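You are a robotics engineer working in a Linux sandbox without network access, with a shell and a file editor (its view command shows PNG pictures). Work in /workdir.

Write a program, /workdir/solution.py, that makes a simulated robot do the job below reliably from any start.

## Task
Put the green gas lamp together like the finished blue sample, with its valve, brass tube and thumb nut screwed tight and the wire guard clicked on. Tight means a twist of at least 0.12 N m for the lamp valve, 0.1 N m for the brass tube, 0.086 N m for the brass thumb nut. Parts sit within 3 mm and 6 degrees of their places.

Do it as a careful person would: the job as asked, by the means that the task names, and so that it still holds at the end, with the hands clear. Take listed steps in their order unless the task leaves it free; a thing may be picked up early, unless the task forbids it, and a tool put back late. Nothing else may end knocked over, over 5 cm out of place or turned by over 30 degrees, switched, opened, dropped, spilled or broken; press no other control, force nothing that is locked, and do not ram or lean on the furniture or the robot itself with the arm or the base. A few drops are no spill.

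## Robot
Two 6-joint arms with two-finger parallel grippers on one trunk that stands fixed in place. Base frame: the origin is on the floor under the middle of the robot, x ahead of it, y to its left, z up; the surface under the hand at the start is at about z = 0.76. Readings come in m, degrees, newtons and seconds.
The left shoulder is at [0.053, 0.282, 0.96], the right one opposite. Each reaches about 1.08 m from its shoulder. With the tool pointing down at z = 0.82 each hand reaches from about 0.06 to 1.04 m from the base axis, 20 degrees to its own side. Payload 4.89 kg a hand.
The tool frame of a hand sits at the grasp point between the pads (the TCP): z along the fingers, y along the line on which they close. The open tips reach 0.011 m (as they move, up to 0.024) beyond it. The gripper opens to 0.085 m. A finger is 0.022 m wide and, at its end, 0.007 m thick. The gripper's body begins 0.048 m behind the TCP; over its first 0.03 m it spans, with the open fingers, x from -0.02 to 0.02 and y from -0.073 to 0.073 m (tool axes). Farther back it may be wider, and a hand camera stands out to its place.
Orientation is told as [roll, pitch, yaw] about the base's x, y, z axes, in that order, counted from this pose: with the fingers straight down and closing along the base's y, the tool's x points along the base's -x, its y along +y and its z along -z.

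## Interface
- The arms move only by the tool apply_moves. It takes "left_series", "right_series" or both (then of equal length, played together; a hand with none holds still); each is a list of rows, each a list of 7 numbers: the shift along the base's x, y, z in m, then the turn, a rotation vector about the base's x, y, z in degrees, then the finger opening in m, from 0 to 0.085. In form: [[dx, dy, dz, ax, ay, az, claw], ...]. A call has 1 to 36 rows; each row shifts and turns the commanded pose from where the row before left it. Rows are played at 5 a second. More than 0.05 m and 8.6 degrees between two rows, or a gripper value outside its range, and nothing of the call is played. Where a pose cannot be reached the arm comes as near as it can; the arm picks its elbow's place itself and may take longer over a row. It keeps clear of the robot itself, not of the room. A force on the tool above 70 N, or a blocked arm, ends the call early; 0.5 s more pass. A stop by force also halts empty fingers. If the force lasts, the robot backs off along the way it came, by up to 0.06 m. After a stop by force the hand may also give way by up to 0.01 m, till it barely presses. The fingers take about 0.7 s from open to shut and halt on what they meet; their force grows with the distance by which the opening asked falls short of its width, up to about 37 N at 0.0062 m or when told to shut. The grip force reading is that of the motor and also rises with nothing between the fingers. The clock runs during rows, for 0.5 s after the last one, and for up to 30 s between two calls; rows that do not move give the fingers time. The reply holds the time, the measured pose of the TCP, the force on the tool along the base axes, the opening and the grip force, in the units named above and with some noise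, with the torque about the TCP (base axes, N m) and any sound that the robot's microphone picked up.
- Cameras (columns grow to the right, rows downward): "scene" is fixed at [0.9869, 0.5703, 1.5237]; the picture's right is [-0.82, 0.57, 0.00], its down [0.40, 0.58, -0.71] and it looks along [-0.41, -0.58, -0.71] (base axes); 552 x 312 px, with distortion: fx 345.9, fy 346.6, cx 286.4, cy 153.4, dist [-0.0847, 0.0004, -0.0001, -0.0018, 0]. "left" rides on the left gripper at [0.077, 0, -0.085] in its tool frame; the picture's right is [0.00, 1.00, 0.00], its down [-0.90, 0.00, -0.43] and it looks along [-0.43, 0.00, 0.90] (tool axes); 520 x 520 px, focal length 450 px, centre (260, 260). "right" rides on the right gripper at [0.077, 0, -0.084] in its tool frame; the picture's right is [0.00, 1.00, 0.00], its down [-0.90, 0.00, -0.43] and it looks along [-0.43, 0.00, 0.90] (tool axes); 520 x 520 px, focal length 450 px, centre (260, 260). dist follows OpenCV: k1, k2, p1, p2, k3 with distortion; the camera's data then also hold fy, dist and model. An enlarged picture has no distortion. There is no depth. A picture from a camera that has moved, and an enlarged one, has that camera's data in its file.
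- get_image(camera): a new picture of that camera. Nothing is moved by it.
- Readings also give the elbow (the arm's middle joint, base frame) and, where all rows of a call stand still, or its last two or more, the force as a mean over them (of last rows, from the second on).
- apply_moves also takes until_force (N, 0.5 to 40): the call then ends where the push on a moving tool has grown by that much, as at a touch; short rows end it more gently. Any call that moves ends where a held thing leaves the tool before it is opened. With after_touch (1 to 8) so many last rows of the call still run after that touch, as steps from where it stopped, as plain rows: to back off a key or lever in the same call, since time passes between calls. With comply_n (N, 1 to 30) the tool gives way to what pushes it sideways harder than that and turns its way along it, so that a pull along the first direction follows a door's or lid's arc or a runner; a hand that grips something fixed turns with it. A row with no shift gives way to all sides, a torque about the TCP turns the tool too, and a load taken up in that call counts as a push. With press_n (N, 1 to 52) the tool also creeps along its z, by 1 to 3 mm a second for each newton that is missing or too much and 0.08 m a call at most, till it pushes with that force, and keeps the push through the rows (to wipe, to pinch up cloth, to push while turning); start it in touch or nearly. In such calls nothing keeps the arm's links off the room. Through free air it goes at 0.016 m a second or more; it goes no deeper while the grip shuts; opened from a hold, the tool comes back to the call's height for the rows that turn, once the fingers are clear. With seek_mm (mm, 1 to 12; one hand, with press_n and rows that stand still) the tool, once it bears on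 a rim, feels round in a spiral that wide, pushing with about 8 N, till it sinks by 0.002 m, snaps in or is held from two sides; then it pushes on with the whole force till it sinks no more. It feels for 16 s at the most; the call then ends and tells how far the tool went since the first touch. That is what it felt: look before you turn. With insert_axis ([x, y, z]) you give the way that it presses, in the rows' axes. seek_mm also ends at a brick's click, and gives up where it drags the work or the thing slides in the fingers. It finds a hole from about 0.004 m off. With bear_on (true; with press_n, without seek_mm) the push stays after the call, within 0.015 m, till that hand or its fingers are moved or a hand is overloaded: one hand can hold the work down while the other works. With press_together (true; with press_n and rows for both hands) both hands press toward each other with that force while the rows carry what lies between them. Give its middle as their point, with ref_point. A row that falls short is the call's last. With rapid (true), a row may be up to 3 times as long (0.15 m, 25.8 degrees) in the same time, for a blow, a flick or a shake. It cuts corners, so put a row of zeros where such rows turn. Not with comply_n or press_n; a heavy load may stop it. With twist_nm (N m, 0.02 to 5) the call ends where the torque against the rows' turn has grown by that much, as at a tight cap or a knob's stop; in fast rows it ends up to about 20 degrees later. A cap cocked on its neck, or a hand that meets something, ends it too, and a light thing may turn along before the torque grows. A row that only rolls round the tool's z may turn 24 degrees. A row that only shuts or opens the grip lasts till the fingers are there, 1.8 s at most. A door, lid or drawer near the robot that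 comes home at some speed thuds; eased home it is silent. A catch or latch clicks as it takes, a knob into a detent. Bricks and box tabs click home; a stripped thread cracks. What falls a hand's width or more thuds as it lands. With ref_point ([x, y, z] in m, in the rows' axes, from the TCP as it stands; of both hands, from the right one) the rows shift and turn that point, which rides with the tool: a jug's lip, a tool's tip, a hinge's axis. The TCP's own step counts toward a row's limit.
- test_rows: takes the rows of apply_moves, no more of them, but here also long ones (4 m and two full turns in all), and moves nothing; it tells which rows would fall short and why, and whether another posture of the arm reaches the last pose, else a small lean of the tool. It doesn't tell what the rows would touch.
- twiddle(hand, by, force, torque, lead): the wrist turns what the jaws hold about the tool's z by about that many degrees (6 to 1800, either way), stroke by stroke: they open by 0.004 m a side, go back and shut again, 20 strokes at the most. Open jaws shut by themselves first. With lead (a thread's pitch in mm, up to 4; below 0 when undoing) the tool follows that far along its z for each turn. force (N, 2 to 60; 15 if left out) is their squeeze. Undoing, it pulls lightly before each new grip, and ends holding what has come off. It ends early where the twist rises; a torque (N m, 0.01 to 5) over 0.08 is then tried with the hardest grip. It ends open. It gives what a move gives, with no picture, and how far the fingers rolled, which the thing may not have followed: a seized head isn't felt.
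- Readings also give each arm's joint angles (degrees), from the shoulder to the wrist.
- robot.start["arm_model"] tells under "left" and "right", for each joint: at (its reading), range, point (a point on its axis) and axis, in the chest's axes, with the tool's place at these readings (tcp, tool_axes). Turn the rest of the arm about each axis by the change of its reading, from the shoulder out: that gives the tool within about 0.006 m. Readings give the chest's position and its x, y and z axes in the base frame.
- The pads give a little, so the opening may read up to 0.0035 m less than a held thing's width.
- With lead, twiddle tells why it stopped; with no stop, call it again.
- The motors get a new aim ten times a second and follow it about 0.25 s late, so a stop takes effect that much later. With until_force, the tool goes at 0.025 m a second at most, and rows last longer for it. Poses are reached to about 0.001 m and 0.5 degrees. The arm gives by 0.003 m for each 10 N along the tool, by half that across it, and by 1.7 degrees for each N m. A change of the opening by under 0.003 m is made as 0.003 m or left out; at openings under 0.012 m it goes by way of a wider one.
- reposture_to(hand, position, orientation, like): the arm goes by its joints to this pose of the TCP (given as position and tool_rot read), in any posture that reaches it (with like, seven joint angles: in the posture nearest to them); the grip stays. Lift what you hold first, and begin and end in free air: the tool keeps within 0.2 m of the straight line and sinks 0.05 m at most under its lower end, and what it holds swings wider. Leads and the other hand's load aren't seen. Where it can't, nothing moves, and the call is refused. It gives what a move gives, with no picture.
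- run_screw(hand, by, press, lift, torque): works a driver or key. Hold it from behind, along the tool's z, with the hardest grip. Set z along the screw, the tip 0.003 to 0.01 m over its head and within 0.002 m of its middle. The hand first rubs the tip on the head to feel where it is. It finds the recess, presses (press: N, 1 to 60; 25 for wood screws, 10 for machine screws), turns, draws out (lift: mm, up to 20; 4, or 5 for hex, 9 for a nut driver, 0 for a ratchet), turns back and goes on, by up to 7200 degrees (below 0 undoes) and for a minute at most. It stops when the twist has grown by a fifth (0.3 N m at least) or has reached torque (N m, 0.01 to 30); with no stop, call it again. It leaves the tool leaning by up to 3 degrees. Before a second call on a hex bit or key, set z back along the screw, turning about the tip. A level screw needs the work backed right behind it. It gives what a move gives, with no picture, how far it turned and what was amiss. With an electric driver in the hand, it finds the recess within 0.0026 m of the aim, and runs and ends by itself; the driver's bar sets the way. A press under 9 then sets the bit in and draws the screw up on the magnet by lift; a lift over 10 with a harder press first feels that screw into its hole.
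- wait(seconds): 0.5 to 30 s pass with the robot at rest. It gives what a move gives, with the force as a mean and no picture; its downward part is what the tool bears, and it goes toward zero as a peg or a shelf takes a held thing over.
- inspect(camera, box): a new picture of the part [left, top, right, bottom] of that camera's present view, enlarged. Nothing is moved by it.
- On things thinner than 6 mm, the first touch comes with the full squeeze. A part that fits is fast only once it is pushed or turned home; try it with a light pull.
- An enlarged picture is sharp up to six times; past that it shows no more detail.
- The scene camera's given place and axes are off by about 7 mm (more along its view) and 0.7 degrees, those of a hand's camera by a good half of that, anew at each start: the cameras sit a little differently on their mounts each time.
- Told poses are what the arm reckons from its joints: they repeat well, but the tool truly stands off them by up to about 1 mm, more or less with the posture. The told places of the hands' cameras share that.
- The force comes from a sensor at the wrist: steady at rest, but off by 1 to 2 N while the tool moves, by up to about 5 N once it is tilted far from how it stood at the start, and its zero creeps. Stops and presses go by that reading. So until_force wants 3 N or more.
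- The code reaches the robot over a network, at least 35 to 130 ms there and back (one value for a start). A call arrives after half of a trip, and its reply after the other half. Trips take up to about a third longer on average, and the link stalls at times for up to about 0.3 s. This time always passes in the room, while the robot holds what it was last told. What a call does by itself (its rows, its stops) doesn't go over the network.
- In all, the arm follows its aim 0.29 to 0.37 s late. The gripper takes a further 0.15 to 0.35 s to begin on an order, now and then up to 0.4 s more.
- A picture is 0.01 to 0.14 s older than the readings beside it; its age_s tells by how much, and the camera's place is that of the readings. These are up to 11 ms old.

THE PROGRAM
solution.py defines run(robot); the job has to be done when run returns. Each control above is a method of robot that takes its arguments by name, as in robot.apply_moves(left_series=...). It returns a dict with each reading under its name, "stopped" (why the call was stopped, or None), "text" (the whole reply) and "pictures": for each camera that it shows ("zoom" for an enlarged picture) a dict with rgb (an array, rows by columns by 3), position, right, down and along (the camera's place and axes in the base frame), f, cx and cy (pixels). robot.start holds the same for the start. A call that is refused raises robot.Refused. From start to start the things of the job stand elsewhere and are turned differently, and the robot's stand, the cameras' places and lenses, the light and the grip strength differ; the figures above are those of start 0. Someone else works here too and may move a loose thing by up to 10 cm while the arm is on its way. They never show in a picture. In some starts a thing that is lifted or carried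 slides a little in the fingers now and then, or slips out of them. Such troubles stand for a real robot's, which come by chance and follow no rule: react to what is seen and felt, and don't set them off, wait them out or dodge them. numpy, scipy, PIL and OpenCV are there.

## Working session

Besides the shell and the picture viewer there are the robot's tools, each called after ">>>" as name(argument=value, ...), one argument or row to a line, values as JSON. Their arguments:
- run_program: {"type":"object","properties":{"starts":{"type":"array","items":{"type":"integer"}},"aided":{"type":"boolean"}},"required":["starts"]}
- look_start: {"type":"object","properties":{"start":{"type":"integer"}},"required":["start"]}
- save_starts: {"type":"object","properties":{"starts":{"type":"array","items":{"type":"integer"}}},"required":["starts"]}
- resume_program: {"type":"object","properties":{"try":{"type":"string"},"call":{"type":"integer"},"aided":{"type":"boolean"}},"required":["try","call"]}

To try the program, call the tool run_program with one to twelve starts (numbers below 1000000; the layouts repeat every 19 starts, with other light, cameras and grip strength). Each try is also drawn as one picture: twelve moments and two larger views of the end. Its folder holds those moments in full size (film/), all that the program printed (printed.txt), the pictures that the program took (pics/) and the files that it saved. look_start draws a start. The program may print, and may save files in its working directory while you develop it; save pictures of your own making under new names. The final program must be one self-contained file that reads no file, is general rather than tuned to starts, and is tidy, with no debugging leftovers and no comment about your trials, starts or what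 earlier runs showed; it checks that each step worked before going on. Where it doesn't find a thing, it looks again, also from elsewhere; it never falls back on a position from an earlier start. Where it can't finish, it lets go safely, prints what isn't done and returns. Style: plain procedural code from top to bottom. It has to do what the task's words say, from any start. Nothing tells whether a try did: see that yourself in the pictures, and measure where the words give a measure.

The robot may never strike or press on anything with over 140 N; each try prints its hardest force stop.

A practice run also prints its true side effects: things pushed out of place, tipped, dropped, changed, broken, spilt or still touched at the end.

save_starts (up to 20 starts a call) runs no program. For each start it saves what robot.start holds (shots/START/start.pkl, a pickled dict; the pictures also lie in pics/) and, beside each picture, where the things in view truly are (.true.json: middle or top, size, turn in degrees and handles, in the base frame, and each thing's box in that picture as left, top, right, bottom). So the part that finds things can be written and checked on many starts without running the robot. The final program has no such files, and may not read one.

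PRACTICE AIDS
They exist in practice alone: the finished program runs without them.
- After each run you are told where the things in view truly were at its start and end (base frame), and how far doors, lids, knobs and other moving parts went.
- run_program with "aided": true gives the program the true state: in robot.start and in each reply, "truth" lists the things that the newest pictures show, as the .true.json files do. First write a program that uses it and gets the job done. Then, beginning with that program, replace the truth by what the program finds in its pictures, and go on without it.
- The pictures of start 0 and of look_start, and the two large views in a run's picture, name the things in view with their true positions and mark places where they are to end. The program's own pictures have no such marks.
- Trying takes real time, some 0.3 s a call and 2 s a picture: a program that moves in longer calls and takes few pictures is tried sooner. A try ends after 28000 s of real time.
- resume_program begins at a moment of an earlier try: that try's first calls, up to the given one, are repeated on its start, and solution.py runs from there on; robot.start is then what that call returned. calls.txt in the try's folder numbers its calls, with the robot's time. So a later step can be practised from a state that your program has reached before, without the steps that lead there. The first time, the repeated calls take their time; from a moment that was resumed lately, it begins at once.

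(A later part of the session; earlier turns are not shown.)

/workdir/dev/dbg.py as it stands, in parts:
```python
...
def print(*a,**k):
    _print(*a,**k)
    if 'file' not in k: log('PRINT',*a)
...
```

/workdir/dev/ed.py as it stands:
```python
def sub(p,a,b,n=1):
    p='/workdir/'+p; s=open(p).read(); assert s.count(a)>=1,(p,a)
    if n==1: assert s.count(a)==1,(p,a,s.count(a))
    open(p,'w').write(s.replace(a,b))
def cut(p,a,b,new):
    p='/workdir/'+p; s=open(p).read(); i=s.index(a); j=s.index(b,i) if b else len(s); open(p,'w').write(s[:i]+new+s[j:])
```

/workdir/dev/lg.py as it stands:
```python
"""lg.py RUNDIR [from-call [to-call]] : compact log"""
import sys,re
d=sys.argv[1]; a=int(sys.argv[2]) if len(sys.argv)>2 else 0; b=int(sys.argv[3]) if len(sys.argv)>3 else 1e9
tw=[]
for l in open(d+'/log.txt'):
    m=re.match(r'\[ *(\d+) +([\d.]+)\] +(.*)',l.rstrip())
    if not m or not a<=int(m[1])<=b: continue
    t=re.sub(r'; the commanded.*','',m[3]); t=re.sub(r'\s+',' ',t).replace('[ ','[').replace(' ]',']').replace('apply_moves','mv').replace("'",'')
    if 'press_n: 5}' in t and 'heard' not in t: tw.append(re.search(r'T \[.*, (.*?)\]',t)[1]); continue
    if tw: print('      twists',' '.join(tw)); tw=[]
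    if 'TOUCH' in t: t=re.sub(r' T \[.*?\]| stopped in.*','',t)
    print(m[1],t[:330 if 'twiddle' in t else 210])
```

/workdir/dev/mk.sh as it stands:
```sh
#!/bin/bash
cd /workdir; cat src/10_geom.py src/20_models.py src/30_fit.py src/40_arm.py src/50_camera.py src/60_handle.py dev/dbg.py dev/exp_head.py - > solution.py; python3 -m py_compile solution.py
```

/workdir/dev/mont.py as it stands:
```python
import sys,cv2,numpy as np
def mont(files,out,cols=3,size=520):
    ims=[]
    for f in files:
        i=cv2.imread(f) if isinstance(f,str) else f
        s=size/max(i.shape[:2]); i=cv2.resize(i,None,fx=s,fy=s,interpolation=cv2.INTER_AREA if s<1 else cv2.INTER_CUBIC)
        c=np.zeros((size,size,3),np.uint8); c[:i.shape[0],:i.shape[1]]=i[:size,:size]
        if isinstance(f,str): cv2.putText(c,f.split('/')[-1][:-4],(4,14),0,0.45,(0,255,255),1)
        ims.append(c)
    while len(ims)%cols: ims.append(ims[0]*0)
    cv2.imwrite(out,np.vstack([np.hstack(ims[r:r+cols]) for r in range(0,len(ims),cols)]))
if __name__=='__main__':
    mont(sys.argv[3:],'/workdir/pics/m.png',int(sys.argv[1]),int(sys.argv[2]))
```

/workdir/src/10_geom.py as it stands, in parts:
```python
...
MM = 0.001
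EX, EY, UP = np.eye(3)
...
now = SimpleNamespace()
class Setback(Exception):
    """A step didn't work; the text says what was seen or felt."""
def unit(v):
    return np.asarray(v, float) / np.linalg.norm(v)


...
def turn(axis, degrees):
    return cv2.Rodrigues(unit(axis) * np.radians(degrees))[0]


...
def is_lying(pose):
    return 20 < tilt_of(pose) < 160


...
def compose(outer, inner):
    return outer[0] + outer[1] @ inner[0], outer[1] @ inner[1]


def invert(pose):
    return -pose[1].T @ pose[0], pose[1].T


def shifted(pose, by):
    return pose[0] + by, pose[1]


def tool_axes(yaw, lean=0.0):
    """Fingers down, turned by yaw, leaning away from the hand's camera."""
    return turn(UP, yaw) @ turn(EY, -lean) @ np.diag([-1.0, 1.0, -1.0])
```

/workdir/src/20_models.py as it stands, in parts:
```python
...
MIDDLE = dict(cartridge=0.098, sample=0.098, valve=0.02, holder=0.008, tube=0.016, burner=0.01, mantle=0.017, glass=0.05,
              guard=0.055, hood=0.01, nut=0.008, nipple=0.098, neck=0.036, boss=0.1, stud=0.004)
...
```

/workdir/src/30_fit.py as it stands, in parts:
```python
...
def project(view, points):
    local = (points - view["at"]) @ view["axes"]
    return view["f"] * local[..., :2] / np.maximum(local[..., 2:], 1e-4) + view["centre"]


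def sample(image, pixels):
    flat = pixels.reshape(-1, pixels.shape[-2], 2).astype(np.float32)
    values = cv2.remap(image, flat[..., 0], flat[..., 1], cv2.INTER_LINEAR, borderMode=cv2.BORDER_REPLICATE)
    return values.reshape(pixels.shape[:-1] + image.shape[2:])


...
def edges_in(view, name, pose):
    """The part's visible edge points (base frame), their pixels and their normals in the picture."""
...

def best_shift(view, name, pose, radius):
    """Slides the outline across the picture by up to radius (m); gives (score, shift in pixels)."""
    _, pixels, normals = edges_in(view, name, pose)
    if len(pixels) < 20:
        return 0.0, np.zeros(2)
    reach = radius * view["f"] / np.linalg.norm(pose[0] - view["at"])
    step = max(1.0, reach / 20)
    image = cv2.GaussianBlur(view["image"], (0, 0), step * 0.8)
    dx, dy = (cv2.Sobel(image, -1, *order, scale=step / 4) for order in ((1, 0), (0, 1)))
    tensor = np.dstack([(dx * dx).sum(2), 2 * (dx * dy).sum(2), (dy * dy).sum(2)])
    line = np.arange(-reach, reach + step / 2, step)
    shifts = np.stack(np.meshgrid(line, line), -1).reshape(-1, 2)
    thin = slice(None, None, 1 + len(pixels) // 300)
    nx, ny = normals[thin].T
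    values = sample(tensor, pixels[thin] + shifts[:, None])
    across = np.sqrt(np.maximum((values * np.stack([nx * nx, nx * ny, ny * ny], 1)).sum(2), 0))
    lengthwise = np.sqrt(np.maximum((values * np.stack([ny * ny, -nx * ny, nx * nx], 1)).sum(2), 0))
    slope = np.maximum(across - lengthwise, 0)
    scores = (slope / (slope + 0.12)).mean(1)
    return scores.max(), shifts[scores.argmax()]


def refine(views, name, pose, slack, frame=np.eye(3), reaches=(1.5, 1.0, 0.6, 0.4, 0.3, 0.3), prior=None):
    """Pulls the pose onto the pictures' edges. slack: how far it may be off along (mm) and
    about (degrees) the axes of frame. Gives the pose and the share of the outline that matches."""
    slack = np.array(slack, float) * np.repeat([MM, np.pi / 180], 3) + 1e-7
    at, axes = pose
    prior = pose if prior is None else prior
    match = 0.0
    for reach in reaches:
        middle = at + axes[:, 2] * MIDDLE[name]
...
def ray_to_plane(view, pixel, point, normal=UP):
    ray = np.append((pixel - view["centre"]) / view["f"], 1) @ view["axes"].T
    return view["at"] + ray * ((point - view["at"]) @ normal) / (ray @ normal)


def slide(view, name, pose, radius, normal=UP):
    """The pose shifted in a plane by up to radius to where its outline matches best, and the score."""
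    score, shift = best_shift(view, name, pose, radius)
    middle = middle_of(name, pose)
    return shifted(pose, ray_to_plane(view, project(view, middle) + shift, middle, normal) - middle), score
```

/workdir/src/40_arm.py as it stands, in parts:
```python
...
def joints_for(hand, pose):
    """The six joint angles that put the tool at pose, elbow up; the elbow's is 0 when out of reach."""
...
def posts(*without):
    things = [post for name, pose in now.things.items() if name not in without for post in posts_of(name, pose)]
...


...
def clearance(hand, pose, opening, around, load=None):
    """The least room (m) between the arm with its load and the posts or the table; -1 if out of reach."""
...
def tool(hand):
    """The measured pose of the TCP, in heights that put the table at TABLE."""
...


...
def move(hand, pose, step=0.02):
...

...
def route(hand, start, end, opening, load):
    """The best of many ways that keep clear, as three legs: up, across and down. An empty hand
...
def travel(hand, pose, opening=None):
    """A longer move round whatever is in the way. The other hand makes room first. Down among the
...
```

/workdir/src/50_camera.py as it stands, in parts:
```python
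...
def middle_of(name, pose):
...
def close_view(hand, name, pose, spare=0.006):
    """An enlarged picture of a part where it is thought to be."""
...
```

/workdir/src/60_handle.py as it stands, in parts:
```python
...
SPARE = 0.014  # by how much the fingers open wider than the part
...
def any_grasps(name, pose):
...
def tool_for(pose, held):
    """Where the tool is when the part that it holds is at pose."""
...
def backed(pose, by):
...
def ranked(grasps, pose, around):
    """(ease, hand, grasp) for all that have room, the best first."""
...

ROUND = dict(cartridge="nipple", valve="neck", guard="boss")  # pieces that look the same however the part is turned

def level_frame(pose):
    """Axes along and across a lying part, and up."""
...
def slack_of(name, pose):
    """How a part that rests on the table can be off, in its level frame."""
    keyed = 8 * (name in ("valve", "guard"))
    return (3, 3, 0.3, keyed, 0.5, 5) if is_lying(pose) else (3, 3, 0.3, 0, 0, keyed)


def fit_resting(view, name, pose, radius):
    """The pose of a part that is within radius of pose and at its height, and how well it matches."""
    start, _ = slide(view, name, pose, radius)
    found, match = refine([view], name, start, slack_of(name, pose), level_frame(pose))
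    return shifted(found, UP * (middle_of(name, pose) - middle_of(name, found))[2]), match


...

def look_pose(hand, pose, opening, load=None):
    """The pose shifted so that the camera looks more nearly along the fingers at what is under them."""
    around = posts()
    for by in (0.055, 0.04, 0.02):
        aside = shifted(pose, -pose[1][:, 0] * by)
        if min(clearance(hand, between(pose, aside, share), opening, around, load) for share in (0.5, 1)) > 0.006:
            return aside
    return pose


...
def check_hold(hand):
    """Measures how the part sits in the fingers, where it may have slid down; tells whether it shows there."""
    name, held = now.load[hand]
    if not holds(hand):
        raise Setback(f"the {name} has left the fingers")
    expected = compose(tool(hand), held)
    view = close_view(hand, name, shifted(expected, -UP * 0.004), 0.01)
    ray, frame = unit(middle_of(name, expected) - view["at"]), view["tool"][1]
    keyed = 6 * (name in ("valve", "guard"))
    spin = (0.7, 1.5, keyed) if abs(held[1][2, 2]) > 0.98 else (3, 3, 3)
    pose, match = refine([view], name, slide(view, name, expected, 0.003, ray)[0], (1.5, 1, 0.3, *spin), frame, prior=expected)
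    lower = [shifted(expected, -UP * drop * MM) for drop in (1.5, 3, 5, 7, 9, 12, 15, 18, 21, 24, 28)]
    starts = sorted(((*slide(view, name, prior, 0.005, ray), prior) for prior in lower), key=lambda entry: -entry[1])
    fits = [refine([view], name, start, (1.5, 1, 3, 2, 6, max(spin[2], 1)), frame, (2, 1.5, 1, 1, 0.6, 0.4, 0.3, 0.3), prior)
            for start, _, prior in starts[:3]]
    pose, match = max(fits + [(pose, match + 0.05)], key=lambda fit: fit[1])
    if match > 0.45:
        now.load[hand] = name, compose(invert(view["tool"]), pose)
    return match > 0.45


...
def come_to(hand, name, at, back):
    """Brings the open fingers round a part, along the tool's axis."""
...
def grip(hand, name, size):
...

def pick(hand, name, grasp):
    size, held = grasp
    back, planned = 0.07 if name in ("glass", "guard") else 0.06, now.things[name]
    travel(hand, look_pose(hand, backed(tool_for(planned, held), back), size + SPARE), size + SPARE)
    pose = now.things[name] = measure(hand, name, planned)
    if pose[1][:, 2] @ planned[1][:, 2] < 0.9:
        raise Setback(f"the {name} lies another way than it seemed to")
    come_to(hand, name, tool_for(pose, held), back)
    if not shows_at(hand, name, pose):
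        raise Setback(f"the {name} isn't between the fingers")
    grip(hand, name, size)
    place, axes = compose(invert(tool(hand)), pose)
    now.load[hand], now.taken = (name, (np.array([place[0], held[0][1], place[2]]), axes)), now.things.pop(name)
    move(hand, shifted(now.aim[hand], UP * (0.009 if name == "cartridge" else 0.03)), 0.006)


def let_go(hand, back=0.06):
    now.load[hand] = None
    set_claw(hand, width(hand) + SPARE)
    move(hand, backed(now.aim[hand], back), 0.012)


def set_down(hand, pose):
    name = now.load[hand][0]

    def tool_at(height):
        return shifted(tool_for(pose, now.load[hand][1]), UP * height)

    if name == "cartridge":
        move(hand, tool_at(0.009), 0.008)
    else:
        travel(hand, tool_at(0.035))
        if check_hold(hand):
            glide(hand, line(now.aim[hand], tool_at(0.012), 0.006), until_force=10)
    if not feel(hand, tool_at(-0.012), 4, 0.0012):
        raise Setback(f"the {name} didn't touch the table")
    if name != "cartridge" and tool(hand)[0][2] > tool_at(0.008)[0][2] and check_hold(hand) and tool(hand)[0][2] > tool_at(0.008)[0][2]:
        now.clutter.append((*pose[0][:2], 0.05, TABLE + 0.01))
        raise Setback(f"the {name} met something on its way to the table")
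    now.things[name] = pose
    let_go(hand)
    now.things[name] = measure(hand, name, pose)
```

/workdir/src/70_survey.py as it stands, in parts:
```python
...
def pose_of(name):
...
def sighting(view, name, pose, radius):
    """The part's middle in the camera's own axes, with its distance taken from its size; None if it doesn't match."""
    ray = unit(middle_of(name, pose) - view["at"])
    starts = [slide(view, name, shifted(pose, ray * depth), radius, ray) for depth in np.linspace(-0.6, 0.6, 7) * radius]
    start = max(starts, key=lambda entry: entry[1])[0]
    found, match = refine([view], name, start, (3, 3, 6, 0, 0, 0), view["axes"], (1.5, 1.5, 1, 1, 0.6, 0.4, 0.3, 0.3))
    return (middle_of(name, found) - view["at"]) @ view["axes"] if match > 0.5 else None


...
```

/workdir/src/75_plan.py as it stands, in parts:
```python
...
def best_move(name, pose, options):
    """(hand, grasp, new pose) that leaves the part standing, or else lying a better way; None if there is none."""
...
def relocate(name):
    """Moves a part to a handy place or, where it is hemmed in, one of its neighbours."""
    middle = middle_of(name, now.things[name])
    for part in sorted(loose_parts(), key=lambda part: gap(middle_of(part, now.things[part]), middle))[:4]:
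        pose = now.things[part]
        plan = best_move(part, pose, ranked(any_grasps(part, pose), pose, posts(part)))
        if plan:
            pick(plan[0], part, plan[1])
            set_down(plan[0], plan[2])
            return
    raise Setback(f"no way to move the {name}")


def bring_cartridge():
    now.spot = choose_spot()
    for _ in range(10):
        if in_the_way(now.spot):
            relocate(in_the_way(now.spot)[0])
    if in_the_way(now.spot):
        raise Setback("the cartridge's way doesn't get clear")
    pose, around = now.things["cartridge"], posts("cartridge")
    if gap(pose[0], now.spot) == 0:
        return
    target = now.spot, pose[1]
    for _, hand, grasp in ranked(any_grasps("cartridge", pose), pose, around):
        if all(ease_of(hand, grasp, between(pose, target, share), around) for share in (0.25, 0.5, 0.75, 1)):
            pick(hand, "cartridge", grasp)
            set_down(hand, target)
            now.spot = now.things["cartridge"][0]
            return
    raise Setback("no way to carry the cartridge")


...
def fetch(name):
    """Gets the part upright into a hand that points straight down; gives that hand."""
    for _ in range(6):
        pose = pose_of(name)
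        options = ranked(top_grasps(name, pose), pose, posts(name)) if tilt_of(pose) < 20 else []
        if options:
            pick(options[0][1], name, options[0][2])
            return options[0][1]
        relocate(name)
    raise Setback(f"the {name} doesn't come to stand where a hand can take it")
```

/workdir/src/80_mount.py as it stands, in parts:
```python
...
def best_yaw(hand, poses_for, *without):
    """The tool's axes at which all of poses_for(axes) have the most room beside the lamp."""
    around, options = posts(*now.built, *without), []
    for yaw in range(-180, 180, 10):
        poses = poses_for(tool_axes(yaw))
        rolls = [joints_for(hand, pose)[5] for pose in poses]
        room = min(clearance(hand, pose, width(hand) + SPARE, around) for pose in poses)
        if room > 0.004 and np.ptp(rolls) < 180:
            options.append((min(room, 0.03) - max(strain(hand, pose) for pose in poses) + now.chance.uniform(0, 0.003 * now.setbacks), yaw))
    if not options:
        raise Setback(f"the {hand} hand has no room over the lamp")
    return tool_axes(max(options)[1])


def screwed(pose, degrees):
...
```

```bash
cd /workdir && python3 dev/lg.py runs/027_start34 165 375 | cut -c1-250
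```

```text
167 o035 fit valve [0.7647 0.2948 0.7601] d [0.04 -0.22 0.13] [-0. -0. 0.3] m 0.72 true [0.77, 0.292, 0.781] tilt 0
169 feel False left [-0.1 0.39 0.]
170 o036 fit neck [0.7647 0.2947 0.7605] d [-0.3 -0.07 0.49] [-0.1 -0.5 -0.] m 0.84
172 pick -> w 31.6
175 o037 fit nipple [0.75 -0.0202 0.76] d [0.1 -0.06 -0.01] [-0. -0. 0.] m 0.92
176 o038 check_hold valve True m [0.58 0.72 0.73 0.72] moved [0.8 -0.1 2.4] rot [-0. 2. -2.9] held [0.7 -0.1 36.1] fit [0.8043 -0.0205 0.8757] true [0.812, -0.021, 0.896] tilt 2
178 mv l {until_force: 4} [0.7501, -0.0204, 0.897] yaw 0.1 F [-1.5, 0.9, 0.5] w 0.0312
178 feel True left [-0.55 -0.26 8.14]
      twists 0.03
180 mv l {press_n: 1} [0.7518, -0.0195, 0.8965] yaw -90.2 F [0.9, 2.4, -0.3] T [-0.04, -0.02, 0.03] w 0.0312
183 o039 fit neck [0.7519 -0.0196 0.8605] d [1.04 0. 0.01] [0.9 -1.4 0.] m 0.25
183 PRINT Setback: the valve doesnt show in its place on the lamp.
183 empty_hands
193 table [0.59 1.155 -0.65 0.395] sample [844 -289] | cartridge [752 -20] | hood [868 214] err 1 | holder [912 109] err 0 | mantle [663 -125] err 1 | tube [647 -215] err 1 | nut [702 -278] err 1 | guard [661 219] 
202 table [0.59 1.155 -0.65 0.395] sample [844 -289] | cartridge [752 -20] | hood [868 214] err 1 | holder [912 109] err 0 | mantle [663 -126] err 1 | tube [647 -215] err 1 | nut [702 -278] err 1 | guard [661 219] 
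211 table [0.59 1.155 -0.775 0.395] sample [844 -289] | cartridge [757 -14] | hood [868 214] err 1 | holder [912 109] err 0 | mantle [663 -126] err 1 | tube [646 -216] err 1 | nut [702 -278] err 1 | guard [661 219]
213 o040 fit neck [0.7534 -0.0199 0.8605] d [-0.26 -0.04 0.02] [0. 0. 0.] m 0.24
213 is_on_lamp -> False
213 put_on valve
213 PRINT Setback: the valve isnt found.
213 empty_hands
223 table [0.585 1.155 -0.63 0.395] sample [845 -290] | cartridge [751 -22] | hood [867 214] err 1 | holder [913 109] err 1 | mantle [663 -126] err 1 | tube [646 -216] err 1 | nut [702 -279] err 0 | guard [661 219]
232 table [0.585 1.155 -0.645 0.395] sample [845 -290] | cartridge [751 -22] | hood [867 214] err 0 | holder [912 109] err 0 | mantle [663 -126] err 1 | tube [646 -216] err 1 | nut [702 -279] err 0 | guard [661 219
241 table [0.585 1.155 -0.675 0.395] sample [845 -290] | cartridge [752 -18] | hood [866 213] err 1 | holder [912 109] err 0 | mantle [665 -125] err 2 | tube [646 -216] err 1 | nut [702 -279] err 0 | guard [661 219
243 o041 fit neck [0.7517 -0.0202 0.8601] d [0.12 0.14 -0.44] [0. -0. 0.] m 0.77
244 o042 fit neck [0.7524 -0.0201 0.8604] d [-0.06 -0.05 -0.09] [0.2 -1.2 0.] m 0.78
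244 is_on_lamp -> True
244 tighten valve cartridge -63.0 valve -12.0
246 o043 fit neck [0.7522 -0.0204 0.8602] d [0.01 0.09 -0.28] [0. -0. 0.] m 0.75
248 feel False left [-0.08 0.24 -0.6]
250 twiddle l {by: 1500, force: 15, torque: 0.14, lead: 1.35} [0.7518, -0.0201, 0.9082] yaw -1.8 F [0.4, -0.7, 0.5] T [0.09, 0.06, 0.0] w 0.0476 fingers rolled: 971.0 / strokes: 8 / stopped: the twist at the wrist rose to the torque asked for
251 wait 0.0 0.0
      twists 0.23
254 mv l {press_n: 1} [0.7518, -0.0201, 0.9083] yaw -4.3 F [0.3, -0.7, 0.6] T [0.05, 0.04, 0.22] w 0.032
257 o044 fit neck [0.7516 -0.02 0.8571] d [-0.72 0.44 1.13] [0. -0.2 0.] m 0.83
257 tighten -> cartridge -63.0 valve 82.0
257 STEP 16 mount (holder,) real 1328
257 put_on holder
257 pick left holder [0.912 0.109 0.76] tilt 0 head -0 lean 0
260 o045 fit holder [0.9123 0.1087 0.7601] d [0.17 -0.23 0.09] [-0. -0. 0.] m 0.89 true [0.912, 0.109, 0.767] tilt 0
262 feel False left [-0.23 0.19 -0.04]
263 o046 fit holder [0.9122 0.1085 0.7601] d [-0.12 -0.24 0.08] [-0. -0. 0.] m 0.94 true [0.912, 0.109, 0.767] tilt 0
265 pick -> w 56.0
267 o047 fit neck [0.7518 -0.0204 0.8561] d [-0.01 -0.08 0.13] [0. -0. 0.] m 0.73
268 o048 check_hold holder True m [0.89 0.89 0.9 0.89] moved [0. -0. -0.1] rot [-0.2 -0.2 0.] held [-0.3 -0. 24.8] fit [0.8002 0.0074 0.9141] true [0.8, 0.008, 0.922] tilt 0
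270 mv l {until_force: 4} [0.7519, -0.0206, 0.9155] yaw 29.8 F [-0.2, -0.6, 1.9] w 0.056
270 feel True left [0.35 -0.05 8.44]
273 o049 fit holder [0.7522 -0.0205 0.8903] d [0.47 -0.07 0.3] [-0. 0. 0.] m 0.91 true [0.752, -0.02, 0.898] tilt 0
273 STEP 17 mount (tube,) real 1355
273 put_on tube
273 pick right tube [0.646 -0.216 0.76] tilt 0 head -0 lean 0
277 o050 fit tube [0.646 -0.2154 0.7603] d [0.19 -0.2 0.3] [-0. 0. 0.] m 0.79 true [0.646, -0.215, 0.777] tilt 0
279 feel False left [-0.35 0.25 -0.45]
280 o051 fit tube [0.6458 -0.2153 0.76] d [-0.17 0.16 0.03] [-0.1 0.2 0.] m 0.94 true [0.646, -0.215, 0.777] tilt 0
282 pick -> w 16.8
284 o052 fit neck [0.752 -0.0205 0.8562] d [0.08 0.13 0.24] [-0. 0. 0.] m 0.91
285 o053 check_hold tube True m [0.86 0.77 0.75 0.72] moved [0.3 -0. -0.1] rot [0. 0.1 0.] held [-0.2 -0. 36.2] fit [0.794 0.0146 0.9141] true [0.794, 0.015, 0.932] tilt 0
287 mv r {until_force: 4} [0.7519, -0.0203, 0.9323] yaw 40.1 F [0.4, -0.1, -0.1] w 0.0168
287 feel True left [0.02 0.3 7.85]
      twists 0.03
289 mv r {press_n: 1} [0.752, -0.0201, 0.932] yaw -50.0 F [-0.3, 2.7, -0.5] T [-0.02, 0.03, -0.01] w 0.0168
292 o054 fit tube [0.7521 -0.0201 0.8969] d [0.08 0.41 -0.13] [-0. 0.1 -0.] m 0.90 true [0.752, -0.02, 0.914] tilt 0
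292 tighten tube cartridge -63.0 valve 82.0 holder 147.0 tube -109.0
294 o055 fit tube [0.7522 -0.0203 0.8968] d [-0.06 -0.22 -0.23] [-0. -0. 0.] m 0.80 true [0.752, -0.02, 0.914] tilt 0
296 feel False left [0.22 0.1 0.75]
298 twiddle r {by: 1500, force: 15, torque: 0.13, lead: 1.3} [0.7528, -0.0202, 0.9308] yaw -15.2 F [-0.1, -0.8, -1.1] T [0.13, -0.01, 0.0] w 0.0256 fingers rolled: 993.0 / strokes: 8 / stopped: the twist at the wrist rose to the torque asked for
299 wait 0.0 0.0
      twists 0.2
302 mv r {press_n: 1} [0.7528, -0.0202, 0.9308] yaw -18.2 F [-0.8, -0.6, 1.6] T [0.06, -0.11, 0.14] w 0.0168
305 o056 fit tube [0.7524 -0.02 0.893] d [0.22 0.35 0.04] [-0.1 0.1 -0.] m 0.89 true [0.752, -0.02, 0.911] tilt 0
305 tighten -> cartridge -64.0 valve 78.0 holder 144.0 tube -25.0
305 STEP 18 mount (burner,) real 1500
305 put_on burner
305 pick right burner [0.726 -0.214 0.76] tilt 0 head 0 lean 0
308 o057 fit burner [0.7252 -0.2143 0.76] d [-0.04 -0.15 -0.01] [-0. 0. -0.] m 0.89 true [0.725, -0.214, 0.77] tilt 0
310 feel False left [0.23 0.08 0.35]
311 o058 fit burner [0.7251 -0.214 0.7595] d [-0.08 0.28 -0.52] [-0.1 0.1 0.] m 0.95 true [0.725, -0.214, 0.77] tilt 0
313 pick -> w 20.4
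315 o059 fit tube [0.7522 -0.0202 0.893] d [0. 0.14 0.03] [-0. -0. 0.] m 0.80 true [0.752, -0.02, 0.911] tilt 0
316 o060 check_hold burner True m [0.96 0.96 0.96 0.97] moved [0. -0.1 0.4] rot [0. 0. -0.] held [0.2 -0.1 27.3] fit [0.8041 -0.0019 0.9432] true [0.804, -0.001, 0.954] tilt 0
318 mv r {until_force: 4} [0.753, -0.0198, 0.952] yaw 20.0 F [-0.6, -0.5, -0.7] w 0.0204
318 feel True left [0.61 0.23 14.52]
319 o061 check_hold burner True m [0.95 0.95 0.95 0.95] moved [-0. 0. 0.1] rot [-0.1 0.2 -0.] held [0.2 -0. 27.4] fit [0.7528 -0.02 0.9254] true [0.752, -0.02, 0.936] tilt 0
319 PRINT Setback: the burner stopped 6.4 mm over its seat.
319 empty_hands
320 set_down [0.72 -0.2 0.76] tilt 0 head -30
323 o062 check_hold burner True m [0.89 0.9 0.9 0.9] moved [-0. 0. 0.] rot [-0. 0. -0.] held [0.2 -0. 27.4] fit [0.7203 -0.2 0.795] true [0.72, -0.2, 0.806] tilt 0
325 mv r {until_force: 4} [0.7202, -0.1999, 0.7862] yaw -30.0 F [-0.6, -0.5, -0.4] w 0.0204
325 feel True left [0.14 0.13 11.58]
328 o063 fit burner [0.72 -0.1998 0.7598] d [-0.19 -0.19 -0.2] [-0. 0. 0.] m 0.93 true [0.72, -0.199, 0.77] tilt 0
337 table [0.59 1.155 -0.65 0.395] sample [844 -290] | cartridge [753 -20] | valve [753 -20] err 5 | holder [753 -20] err 0 | tube [753 -20] err 1 | hood [867 214] err 0 | mantle [663 -126] err 1 | nut [702 -279] e
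339 o064 fit burner [0.7532 -0.0217 0.919] d [-0.09 -0.09 -0.01] [0. -0. 0.] m 0.18 true [0.72, -0.199, 0.77] tilt 0
339 is_on_lamp -> False
339 put_on burner
339 pick right burner [0.72 -0.2 0.76] tilt 0 head -0 lean 0
343 o065 fit burner [0.7201 -0.1997 0.76] d [-0.25 0.12 0.] [0. 0. 0.] m 0.91 true [0.72, -0.199, 0.77] tilt 0
345 feel False left [-0.27 0.24 -0.03]
346 o066 fit burner [0.7203 -0.1998 0.7596] d [0.2 -0.09 -0.31] [0. 0.1 -0.] m 0.99 true [0.72, -0.199, 0.77] tilt 0
348 pick -> w 20.4
350 o067 fit tube [0.7522 -0.0199 0.893] d [0.22 -0.02 -0.01] [0. -0. 0.] m 0.78 true [0.752, -0.02, 0.911] tilt 0
351 o068 check_hold burner True m [0.94 0.94 0.94 0.94] moved [-0.2 -0.1 0.4] rot [0. -0.1 -0.] held [-0.3 -0.1 27.] fit [0.8055 -0.0016 0.9427] true [0.805, -0.001, 0.954] tilt 0
353 mv r {until_force: 4} [0.7523, -0.02, 0.952] yaw 20.0 F [-0.1, -0.7, -0.2] w 0.0204
353 feel True left [0.4 -0.05 14.78]
354 o069 check_hold burner True m [0.93 0.93 0.93 0.93] moved [-0. 0. 0.1] rot [-0. 0.1 -0.] held [-0.3 -0. 27.1] fit [0.7527 -0.02 0.9257] true [0.753, -0.02, 0.937] tilt 0
354 PRINT Setback: the burner stopped 6.7 mm over its seat.
354 empty_hands
355 set_down [0.72 -0.185 0.76] tilt 0 head 0
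358 o070 check_hold burner True m [0.94 0.94 0.93 0.93] moved [0. 0. -0.1] rot [-0. -0.1 0.] held [-0.3 -0. 27.1] fit [0.7197 -0.1851 0.7955] true [0.72, -0.185, 0.806] tilt 0
360 mv r {until_force: 4} [0.7193, -0.1854, 0.786] yaw 14.7 F [-0.7, -0.5, -0.1] w 0.0204
360 feel True left [-0.32 -0.33 11.74]
363 o071 fit burner [0.7197 -0.1854 0.76] d [0.07 0.22 -0.02] [-0. 0. 0.] m 0.94 true [0.72, -0.185, 0.77] tilt 0
372 table [0.59 1.155 -0.715 0.395] sample [845 -290] | cartridge [753 -20] | valve [753 -20] err 5 | holder [753 -20] err 0 | tube [753 -20] err 1 | hood [868 214] err 1 | mantle [663 -126] err 1 | nut [702 -279] 
374 o072 fit burner [0.754 -0.021 0.919] d [0.05 0.01 -0.04] [0. -0. 0.] m 0.16 true [0.72, -0.185, 0.77] tilt 0
374 is_on_lamp -> False
374 put_on burner
374 pick right burner [0.72 -0.185 0.76] tilt 0 head -0 lean 0
```

```bash
cd /workdir && python3 dev/lg.py runs/027_start34 375 395 | cut -c1-200; python3 dev/mont.py 3 440 runs/027_start34/o038* runs/027_start34/o039* runs/027_start34/o040* runs/027_start34/o041* runs/027_start34/o059* runs/027_start34/o061*; grep -h -A3 "put_on burner" runs/02[5-7]*/log.txt >/dev/null; for d in runs/02[5-7]*; do python3 dev/lg.py $d | sed -n '/STEP 18/,/STEP 19/p' | grep -E "until_force: 4|feel True|check_hold" | tail -3| cut -c1-150 | tr '\n' ' '; echo; done
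```

```text
378 o073 fit burner [0.7196 -0.1854 0.76] d [0.01 -0.05 -0.02] [-0. 0. -0.] m 0.91 true [0.72, -0.185, 0.77] tilt 0
380 feel False left [-0.03 0.03 -0.36]
381 o074 fit burner [0.7197 -0.1855 0.7597] d [0.08 -0.08 -0.27] [-0.1 -0. 0.] m 0.95 true [0.72, -0.185, 0.77] tilt 0
383 pick -> w 21.6
385 o075 fit tube [0.7523 -0.0198 0.893] d [0.22 -0.07 0.01] [0. 0. 0.] m 0.81 true [0.752, -0.02, 0.911] tilt 0
386 o076 check_hold burner True m [0.89 0.88 0.88 0.88] moved [-0.2 -0. 0.4] rot [0. -0. 0.] held [-0.3 -0. 26.6] fit [0.7811 0.0273 0.9418] true [0.781, 0.027, 0.953] tilt 0
388 mv r {until_force: 4} [0.7521, -0.0203, 0.9444] yaw 59.9 F [0.1, -0.6, -0.7] w 0.0216
388 feel True left [-0.06 -0.28 7.63]
391 o077 fit burner [0.752 -0.0201 0.9186] d [-0.36 -0.26 -0.39] [-0. 0. 0.] m 0.94 true [0.752, -0.02, 0.93] tilt 0
391 STEP 19 mount (mantle,) real 1754
391 put_on mantle
391 pick right mantle [0.663 -0.126 0.76] tilt 0 head -0 lean 0
394 o078 fit mantle [0.6635 -0.1253 0.7599] d [0.16 0.16 -0.16] [0. -0. -0.] m 0.60 true [0.663, -0.125, 0.776] tilt 0
221 check_hold -> slid 0.43 tipped 0.2 off-axis [-0.23 0.08 26.95] 224 mv r {until_force: 4} [0.7513, -0.0012, 0.9454] yaw -29.8 F [-0.2, 0.1, 0.7] w 0.0217 224 feel True left [0.5 0.02 2.75] 
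249 check_hold -> slid 0.12 tipped 0.0 off-axis [0.32 -0.01 26.6] 252 mv r {until_force: 4} [0.7501, -0.0206, 0.9458] yaw 20.3 F [0.3, 1.3, 0.5] w 0.0216 252 feel True left [-0.24 -0.05 3.1] 
233 check_hold -> slid 0.23 tipped 0.0 off-axis [-0.13 0.01 26.72] 236 mv r {until_force: 4} [0.7495, -0.0211, 0.9461] yaw 20.3 F [-0.7, 0.1, 0.8] w 0.0207 236 feel True left [0.26 -0.11 3.38] 
235 check_hold -> slid 0.43 tipped 0.0 off-axis [0.4 -0.08 26.85] 238 mv r {until_force: 4} [0.7416, -0.021, 0.9456] yaw 20.1 F [0.3, 0.4, 1.4] w 0.0211 238 feel True left [0.19 0.09 2.75] 

273 o068 check_hold burner True m [0.86 0.85 0.85 0.85] moved [-0.1 -0. 0.2] rot [-0.1 0.1 0.] held [-0.8 -0. 26.4] fit [0.8014 -0.0348 0.9425] true [ 275 mv r {until_force: 4} [0.7592, 0.0019, 0.9449] yaw -39.9 F [-0.1, 0.1, 1.5] w 0.0217 275 feel True left [-0.04 0.38 7.79] 

245 o062 check_hold burner True m [0.84 0.83 0.82 0.84] moved [0.1 0.2 -0.2] rot [-0. 0.2 -0.] held [0.2 0.2 26.7] fit [0.7916 -0.0254 0.9438] true [0 247 mv r {until_force: 4} [0.7499, 0.0095, 0.945] yaw -39.7 F [-0.8, 0.6, 1.5] w 0.0213 247 feel True left [0.09 -0.43 8.53] 
232 o055 check_hold burner True m [0.91 0.91 0.92 0.92] moved [-0. -0.1 0.3] rot [0. 0.1 0.] held [-0. -0.1 27.6] fit [0.8018 -0.0341 0.9429] true [0. 234 mv r {until_force: 4} [0.7588, 0.0018, 0.9458] yaw -40.1 F [1.1, -0.5, 1.8] w 0.0204 234 feel True left [-0.33 -0.09 7.59] 
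235 o056 check_hold burner True m [0.93 0.94 0.94 0.94] moved [-0.3 -0.1 -0.1] rot [-0.1 0. -0.] held [-0.4 -0.1 26.3] fit [0.7796 0.0346 0.9427] true 237 mv r {until_force: 4} [0.7269, 0.0156, 0.9448] yaw 20.0 F [-0.5, 0.0, 0.6] w 0.0204 237 feel True left [0.14 -0.2 8.02] 
291 o067 check_hold burner True m [0.88 0.88 0.88 0.88] moved [-0.2 0.2 0.1] rot [0.1 0.1 0.] held [-0.2 0.2 26.3] fit [0.8015 -0.0349 0.9419] true [0 293 mv r {until_force: 4} [0.7592, 0.0005, 0.9452] yaw -40.0 F [0.1, 0.2, 0.5] w 0.0203 293 feel True left [-0.07 0.2 8.22] 
386 o076 check_hold burner True m [0.89 0.88 0.88 0.88] moved [-0.2 -0. 0.4] rot [0. -0. 0.] held [-0.3 -0. 26.6] fit [0.7811 0.0273 0.9418] true [0.7 388 mv r {until_force: 4} [0.7521, -0.0203, 0.9444] yaw 59.9 F [0.1, -0.6, -0.7] w 0.0216 388 feel True left [-0.06 -0.28 7.63] 
313 o073 check_hold burner True m [0.86 0.86 0.86 0.86] moved [-0.2 -0.1 -0.] rot [0. 0.2 0.] held [-0.5 -0.1 27.2] fit [0.8031 -0.0357 0.9425] true [ 315 mv r {until_force: 4} [0.7604, 0.0007, 0.9464] yaw -39.9 F [-0.7, 0.5, 1.5] w 0.0221 315 feel True left [-0.31 0.21 8.21] Traceback (most recent call last):
  File "/workdir/dev/lg.py", line 5, in <module>
    for l in open(d+'/log.txt'):
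             ~~~~^^^^^^^^^^^^^^
FileNotFoundError: [Errno 2] No such file or directory: 'runs/026_start21/log.txt'
```

View /workdir/pics/m.png

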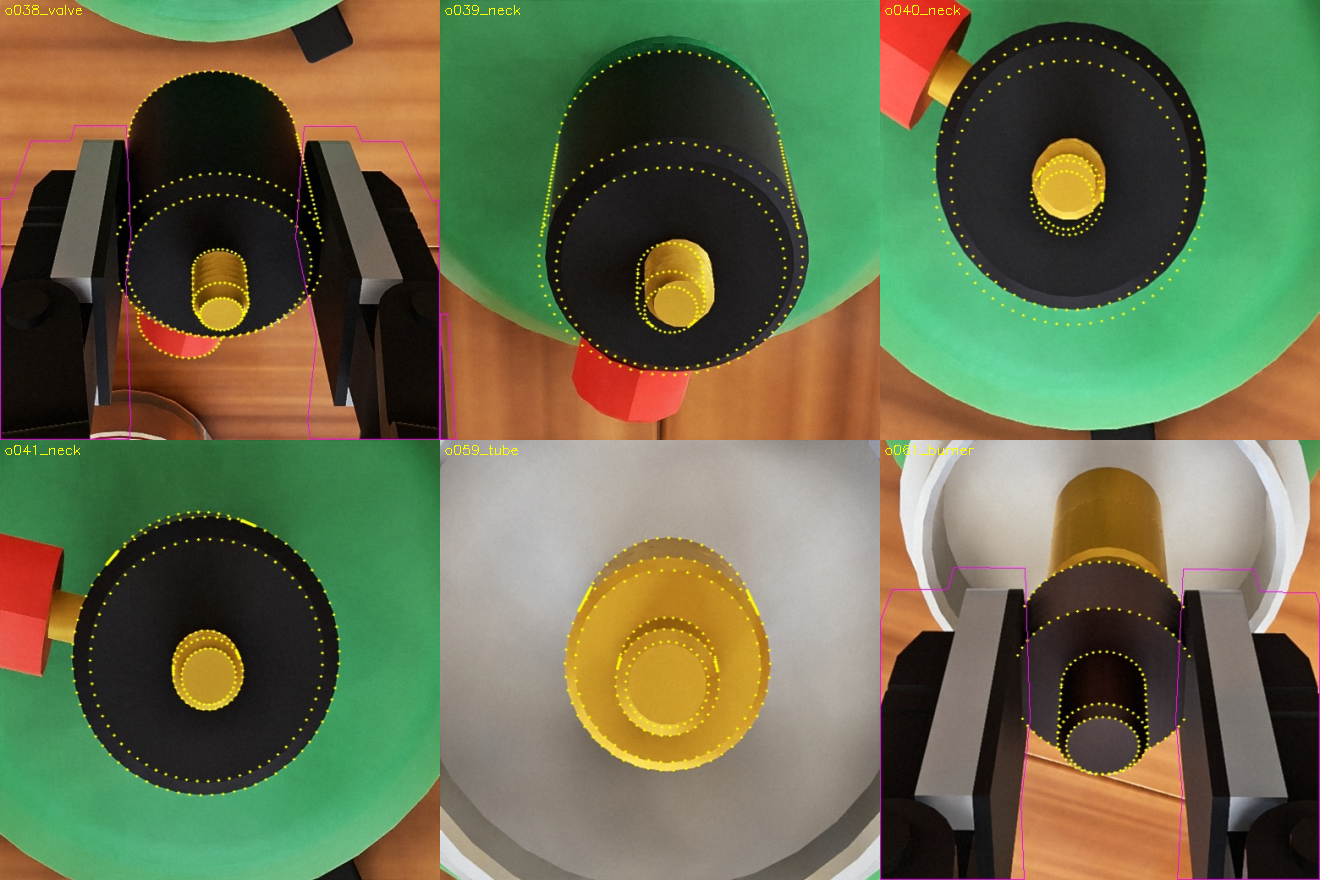

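```bash
cd /workdir && sed -n '211,223p' runs/027_start24/calls.txt | cut -c1-250; cat > dev/lib.py <<'E'
import glob,pickle,sys
exec(''.join(open(f).read() for f in sorted(glob.glob('/workdir/src/*.py'))))
np.set_printoptions(precision=4,suppress=True,linewidth=200)
def load(run,k):
    now.__dict__.update(pickle.load(open('/workdir/runs/%s/state%02d.pkl'%(run,k),'rb'))[0])
E
cat > /tmp/r.py <<'E'
exec(open('/workdir/dev/lib.py').read())
load('027_start24',17)
pose=now.things['tube']; print(pose)
plan=best_move('tube',pose,ranked(any_grasps('tube',pose),pose,posts('tube')))
hand,(size,held),t=plan
p=look_pose(hand,backed(tool_for(pose,held),.06),size+SPARE)
print(hand,p,joints_for(hand,p),clearance(hand,p,size+SPARE,posts()))
for h in range(0,30,3): 
    q=shifted(p,UP*h*.01); print(h,joints_for(hand,q).round(0),round(clearance(hand,q,size+SPARE,posts()),3),round(clearance(hand,q,.085,posts()),3))
for y in (.11,.33):
  try: r=route(hand,p,(np.array([.66,-y,1.15]),tool_axes(0,6)),.085,None); print('ok')
  except Setback as e: print(e)
E
python3 /tmp/r.py
```

```text
211 710.6 s inspect
212 715.4 s apply_moves
213 719.4 s apply_moves
214 724.8 s apply_moves
215 724.9 s inspect
216 726.3 s apply_moves
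217 727.8 s apply_moves
218 729.2 s apply_moves
219 730.6 s apply_moves
220 732.1 s apply_moves
221 733.5 s apply_moves
222 738.6 s apply_moves
(array([ 0.745 , -0.177 ,  0.7685]), array([[-0.0005, -0.6785,  0.7346],
       [-0.0004,  0.7346,  0.6785],
       [-1.    ,  0.    , -0.0006]]))
right (array([ 0.814 , -0.1133,  0.8267]), array([[-0.6901, -0.6785, -0.2517],
       [-0.6374,  0.7346, -0.2324],
       [ 0.3426, -0.    , -0.9395]])) [ 15.3669  68.6903  25.642   76.387   99.0585 -25.9262] 0.018512366829067112
0 [ 15.  69.  26.  76.  99. -26.] 0.019 0.005
3 [ 15.  68.  22.  72.  99. -26.] 0.026 0.005
6 [ 15.  69.  17.  68.  99. -26.] 0.035 0.019
9 [ 15.  72.   7.  60.  99. -26.] -1.0 -1.0
12 [ 15.  73.   0.  55.  99. -26.] -1.0 -1.0
15 [ 15.  71.   0.  53.  99. -26.] -1.0 -1.0
18 [ 15.  69.   0.  51.  99. -26.] -1.0 -1.0
21 [ 15.  67.   0.  49.  99. -26.] -1.0 -1.0
24 [ 15.  65.   0.  47.  99. -26.] -1.0 -1.0
27 [ 15.  63.   0.  45.  99. -26.] -1.0 -1.0
no clear way for the right hand
no clear way for the right hand
```

```bash
cd /workdir && cp -r src /tmp/src_027 && grep -n "slide(\|best_shift(" src/*.py | cut -c1-170 && PYTHONPATH=dev python3 - <<'E'
from ed import *
cut('src/30_fit.py','def best_shift(','def refine(','''def best_shifts(view, name, pose, radius):
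    """Slides the outline across the picture by up to radius (m); gives (score, shift in pixels) of the best places."""
    _, pixels, normals = edges_in(view, name, pose)
    if len(pixels) < 20:
        return [(0.0, np.zeros(2))]
    reach = radius * view["f"] / np.linalg.norm(pose[0] - view["at"])
    step = max(1.0, reach / 24)
    image = cv2.GaussianBlur(view["image"], (0, 0), step * 0.8)
    dx, dy = (cv2.Sobel(image, -1, *order, scale=step / 4) for order in ((1, 0), (0, 1)))
    tensor = np.dstack([(dx * dx).sum(2), 2 * (dx * dy).sum(2), (dy * dy).sum(2)])
    line = np.arange(-reach, reach + step / 2, step)
    shifts = np.stack(np.meshgrid(line, line), -1).reshape(-1, 2)
    thin = slice(None, None, 1 + len(pixels) // 300)
    nx, ny = normals[thin].T
    values = sample(tensor, pixels[thin] + shifts[:, None])
    across = np.sqrt(np.maximum((values * np.stack([nx * nx, nx * ny, ny * ny], 1)).sum(2), 0))
    lengthwise = np.sqrt(np.maximum((values * np.stack([ny * ny, -nx * ny, nx * nx], 1)).sum(2), 0))
    slope = np.maximum(across - lengthwise, 0)
    scores = (slope / (slope + 0.12)).mean(1).astype(np.float32)
    peaks = np.flatnonzero(scores == cv2.dilate(scores.reshape(len(line), -1), np.ones((3, 3), np.uint8)).ravel())
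    return [(scores[peak], shifts[peak]) for peak in peaks[np.argsort(-scores[peaks])[:3]]]


''')
cut('src/30_fit.py','def slide(',None,'''def slides(view, name, poses, radius, normal=UP):
    """Shifts each pose in a plane by up to radius. Gives (shifted pose, pose) where the outline matches, the best first."""
    found = []
    for pose in poses:
        middle = middle_of(name, pose)
        for score, shift in best_shifts(view, name, pose, radius):
            found.append((score, shifted(pose, ray_to_plane(view, project(view, middle) + shift, middle, normal) - middle), pose))
    return [entry[1:] for entry in sorted(found, key=lambda entry: -entry[0])]


def best_of(fits):
    return max(fits, key=lambda fit: fit[1])
''')
cut('src/60_handle.py','def fit_resting(','def look_pose(','''def turned_about(name, pose, axis, degrees):
    """The pose turned about the part's middle."""
    axes = turn(axis, degrees) @ pose[1]
    return middle_of(name, pose) - axes[:, 2] * MIDDLE[name], axes


def fit_resting(view, name, pose, radius):
    """The pose of a part that is within radius of pose, at its height and turned a little, and how well it matches."""
    yaws = range(-15, 16, 3) if is_lying(pose) else range(-30, 31, 6) if name in KEYED else [0]
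    starts = slides(view, name, [turned_about(name, pose, UP, yaw) for yaw in yaws], radius)
    found, match = best_of(refine([view], name, start, slack_of(name, start), level_frame(start)) for start, _ in starts[:4])
    return shifted(found, UP * (middle_of(name, pose) - middle_of(name, found))[2]), match


def measure(hand, name, pose, radius=0.01):
    """The exact pose of a part that is near pose, from an enlarged picture."""
    if name == "cartridge":
        return measure(hand, "nipple", pose, radius)
    view = close_view(hand, name, pose, radius)
    found, match = fit_resting(view, name, pose, radius)
    if is_lying(pose) and name in ("valve", "tube", "burner", "mantle", "nut"):
        reverse, rival = fit_resting(view, name, turned_about(name, found, found[1][:, 0], 180), radius)
        if rival > match + 0.04:
            found, match = reverse, rival
    if match < (0.35 if name in now.built else 0.5):
        raise Setback(f"the {name} doesn't show where it was")
    return found


def shows_at(hand, name, pose):
    """Whether a picture shows the part at pose, to 3 mm."""
    mark = ROUND.get(name, name) if not is_lying(pose) else name
    view, middle = close_view(hand, mark, pose), middle_of(mark, pose)
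    starts = [pose] + [start for start, _ in slides(view, mark, [pose], 0.003, unit(middle - view["at"]))]
    found, match = best_of(refine([view], mark, start, (1, 1, 2, 2, 2, 0)) for start in starts)
    return match > 0.4 and np.linalg.norm(middle_of(mark, found) - middle) < 0.003


''')
sub('src/60_handle.py','''ROUND = dict(''','''KEYED = ("valve", "guard")  # parts that show how they are turned about their own axis
ROUND = dict(''')
sub('src/60_handle.py','''keyed = 8 * (name in ("valve", "guard"))''','''keyed = 8 * (name in KEYED)''')
cut('src/60_handle.py','''    keyed = 6 * (name in ("valve"''','''    if match > 0.45:''','''    spin = (0.7, 1.5, 6 * (name in KEYED)) if abs(held[1][2, 2]) > 0.98 else (3, 3, 3)
    start, _ = slides(view, name, [expected], 0.003, ray)[0]
    pose, match = refine([view], name, start, (1.5, 1, 0.3, *spin), frame, prior=expected)
    lower = [shifted(expected, -UP * drop * MM) for drop in (1.5, 3, 5, 7, 9, 12, 15, 18, 21, 24, 28)]
    fits = [refine([view], name, start, (1.5, 1, 3, 2, 6, max(spin[2], 1)), frame, (2, 1.5, 1, 1, 0.6, 0.4, 0.3, 0.3), prior)
            for start, prior in slides(view, name, lower, 0.005, ray)[:4]]
    pose, match = best_of(fits + [(pose, match + 0.05)])
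''')
sub('src/70_survey.py','''    starts = [slide(view, name, shifted(pose, ray * depth), radius, ray) for depth in np.linspace(-0.6, 0.6, 7) * radius]
    start = max(starts, key=lambda entry: entry[1])[0]
''','''    start, _ = slides(view, name, [shifted(pose, ray * depth) for depth in np.linspace(-0.6, 0.6, 7) * radius], radius, ray)[0]
''')
# pick may ask for a new plan
cut('src/60_handle.py','def pick(','def let_go(','''def pick(hand, name, grasp):
    """Looks closely and takes the part; tells False, with the hand empty, if the grasp doesn't suit how it really lies."""
    size, held = grasp
    back, planned = 0.07 if name in ("glass", "guard") else 0.06, now.things[name]
    travel(hand, look_pose(hand, backed(tool_for(planned, held), back), size + SPARE), size + SPARE)
    pose = now.things[name] = measure(hand, name, planned)
    at = tool_for(pose, held)
    if pose[1][:, 2] @ planned[1][:, 2] < 0.9 or min(clearance(hand, backed(at, by), size + SPARE, posts(name)) for by in (0, back)) < 0.002:
        return False
    come_to(hand, name, at, back)
    if not shows_at(hand, name, pose):
        raise Setback(f"the {name} isn't between the fingers")
    grip(hand, name, size)
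    place, axes = compose(invert(tool(hand)), pose)
    now.load[hand], now.taken = (name, (np.array([place[0], held[0][1], place[2]]), axes)), now.things.pop(name)
    move(hand, shifted(now.aim[hand], UP * (0.009 if name == "cartridge" else 0.03)), 0.006)
    return True


''')
sub('src/60_handle.py','''    let_go(hand)
    now.things[name] = measure(hand, name, pose)
''','''    let_go(hand)
    if name == "cartridge":
        now.things[name] = measure(hand, name, pose)
    elif not shows_at(hand, name, pose):
        raise Setback(f"the {name} hasn't stayed where it was put")
''')
sub('src/75_plan.py','''            pick(plan[0], part, plan[1])
            set_down(plan[0], plan[2])
''','''            if pick(plan[0], part, plan[1]):
                set_down(plan[0], plan[2])
''')
sub('src/75_plan.py','''            pick(hand, "cartridge", grasp)
            set_down(hand, target)
''','''            if not pick(hand, "cartridge", grasp):
                continue
            set_down(hand, target)
''')
sub('src/75_plan.py','''        if options:
            pick(options[0][1], name, options[0][2])
            return options[0][1]
        relocate(name)
''','''        if not options:
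            relocate(name)
        elif pick(options[0][1], name, options[0][2]):
            return options[0][1]
''')
sub('src/75_plan.py','''    for _ in range(6):
        pose = pose_of(name)
        options''','''    for _ in range(8):
        pose = pose_of(name)
        options''')
E
```

```text
src/30_fit.py:94:def best_shift(view, name, pose, radius):
src/30_fit.py:154:def slide(view, name, pose, radius, normal=UP):
src/30_fit.py:156:    score, shift = best_shift(view, name, pose, radius)
src/60_handle.py:114:    start, _ = slide(view, name, pose, radius)
src/60_handle.py:165:    pose, match = refine([view], name, slide(view, name, expected, 0.003, ray)[0], (1.5, 1, 0.3, *spin), frame, prior=expected)
src/60_handle.py:167:    starts = sorted(((*slide(view, name, prior, 0.005, ray), prior) for prior in lower), key=lambda entry: -entry[1])
src/70_survey.py:65:    starts = [slide(view, name, shifted(pose, ray * depth), radius, ray) for depth in np.linspace(-0.6, 0.6, 7) * radius]
```

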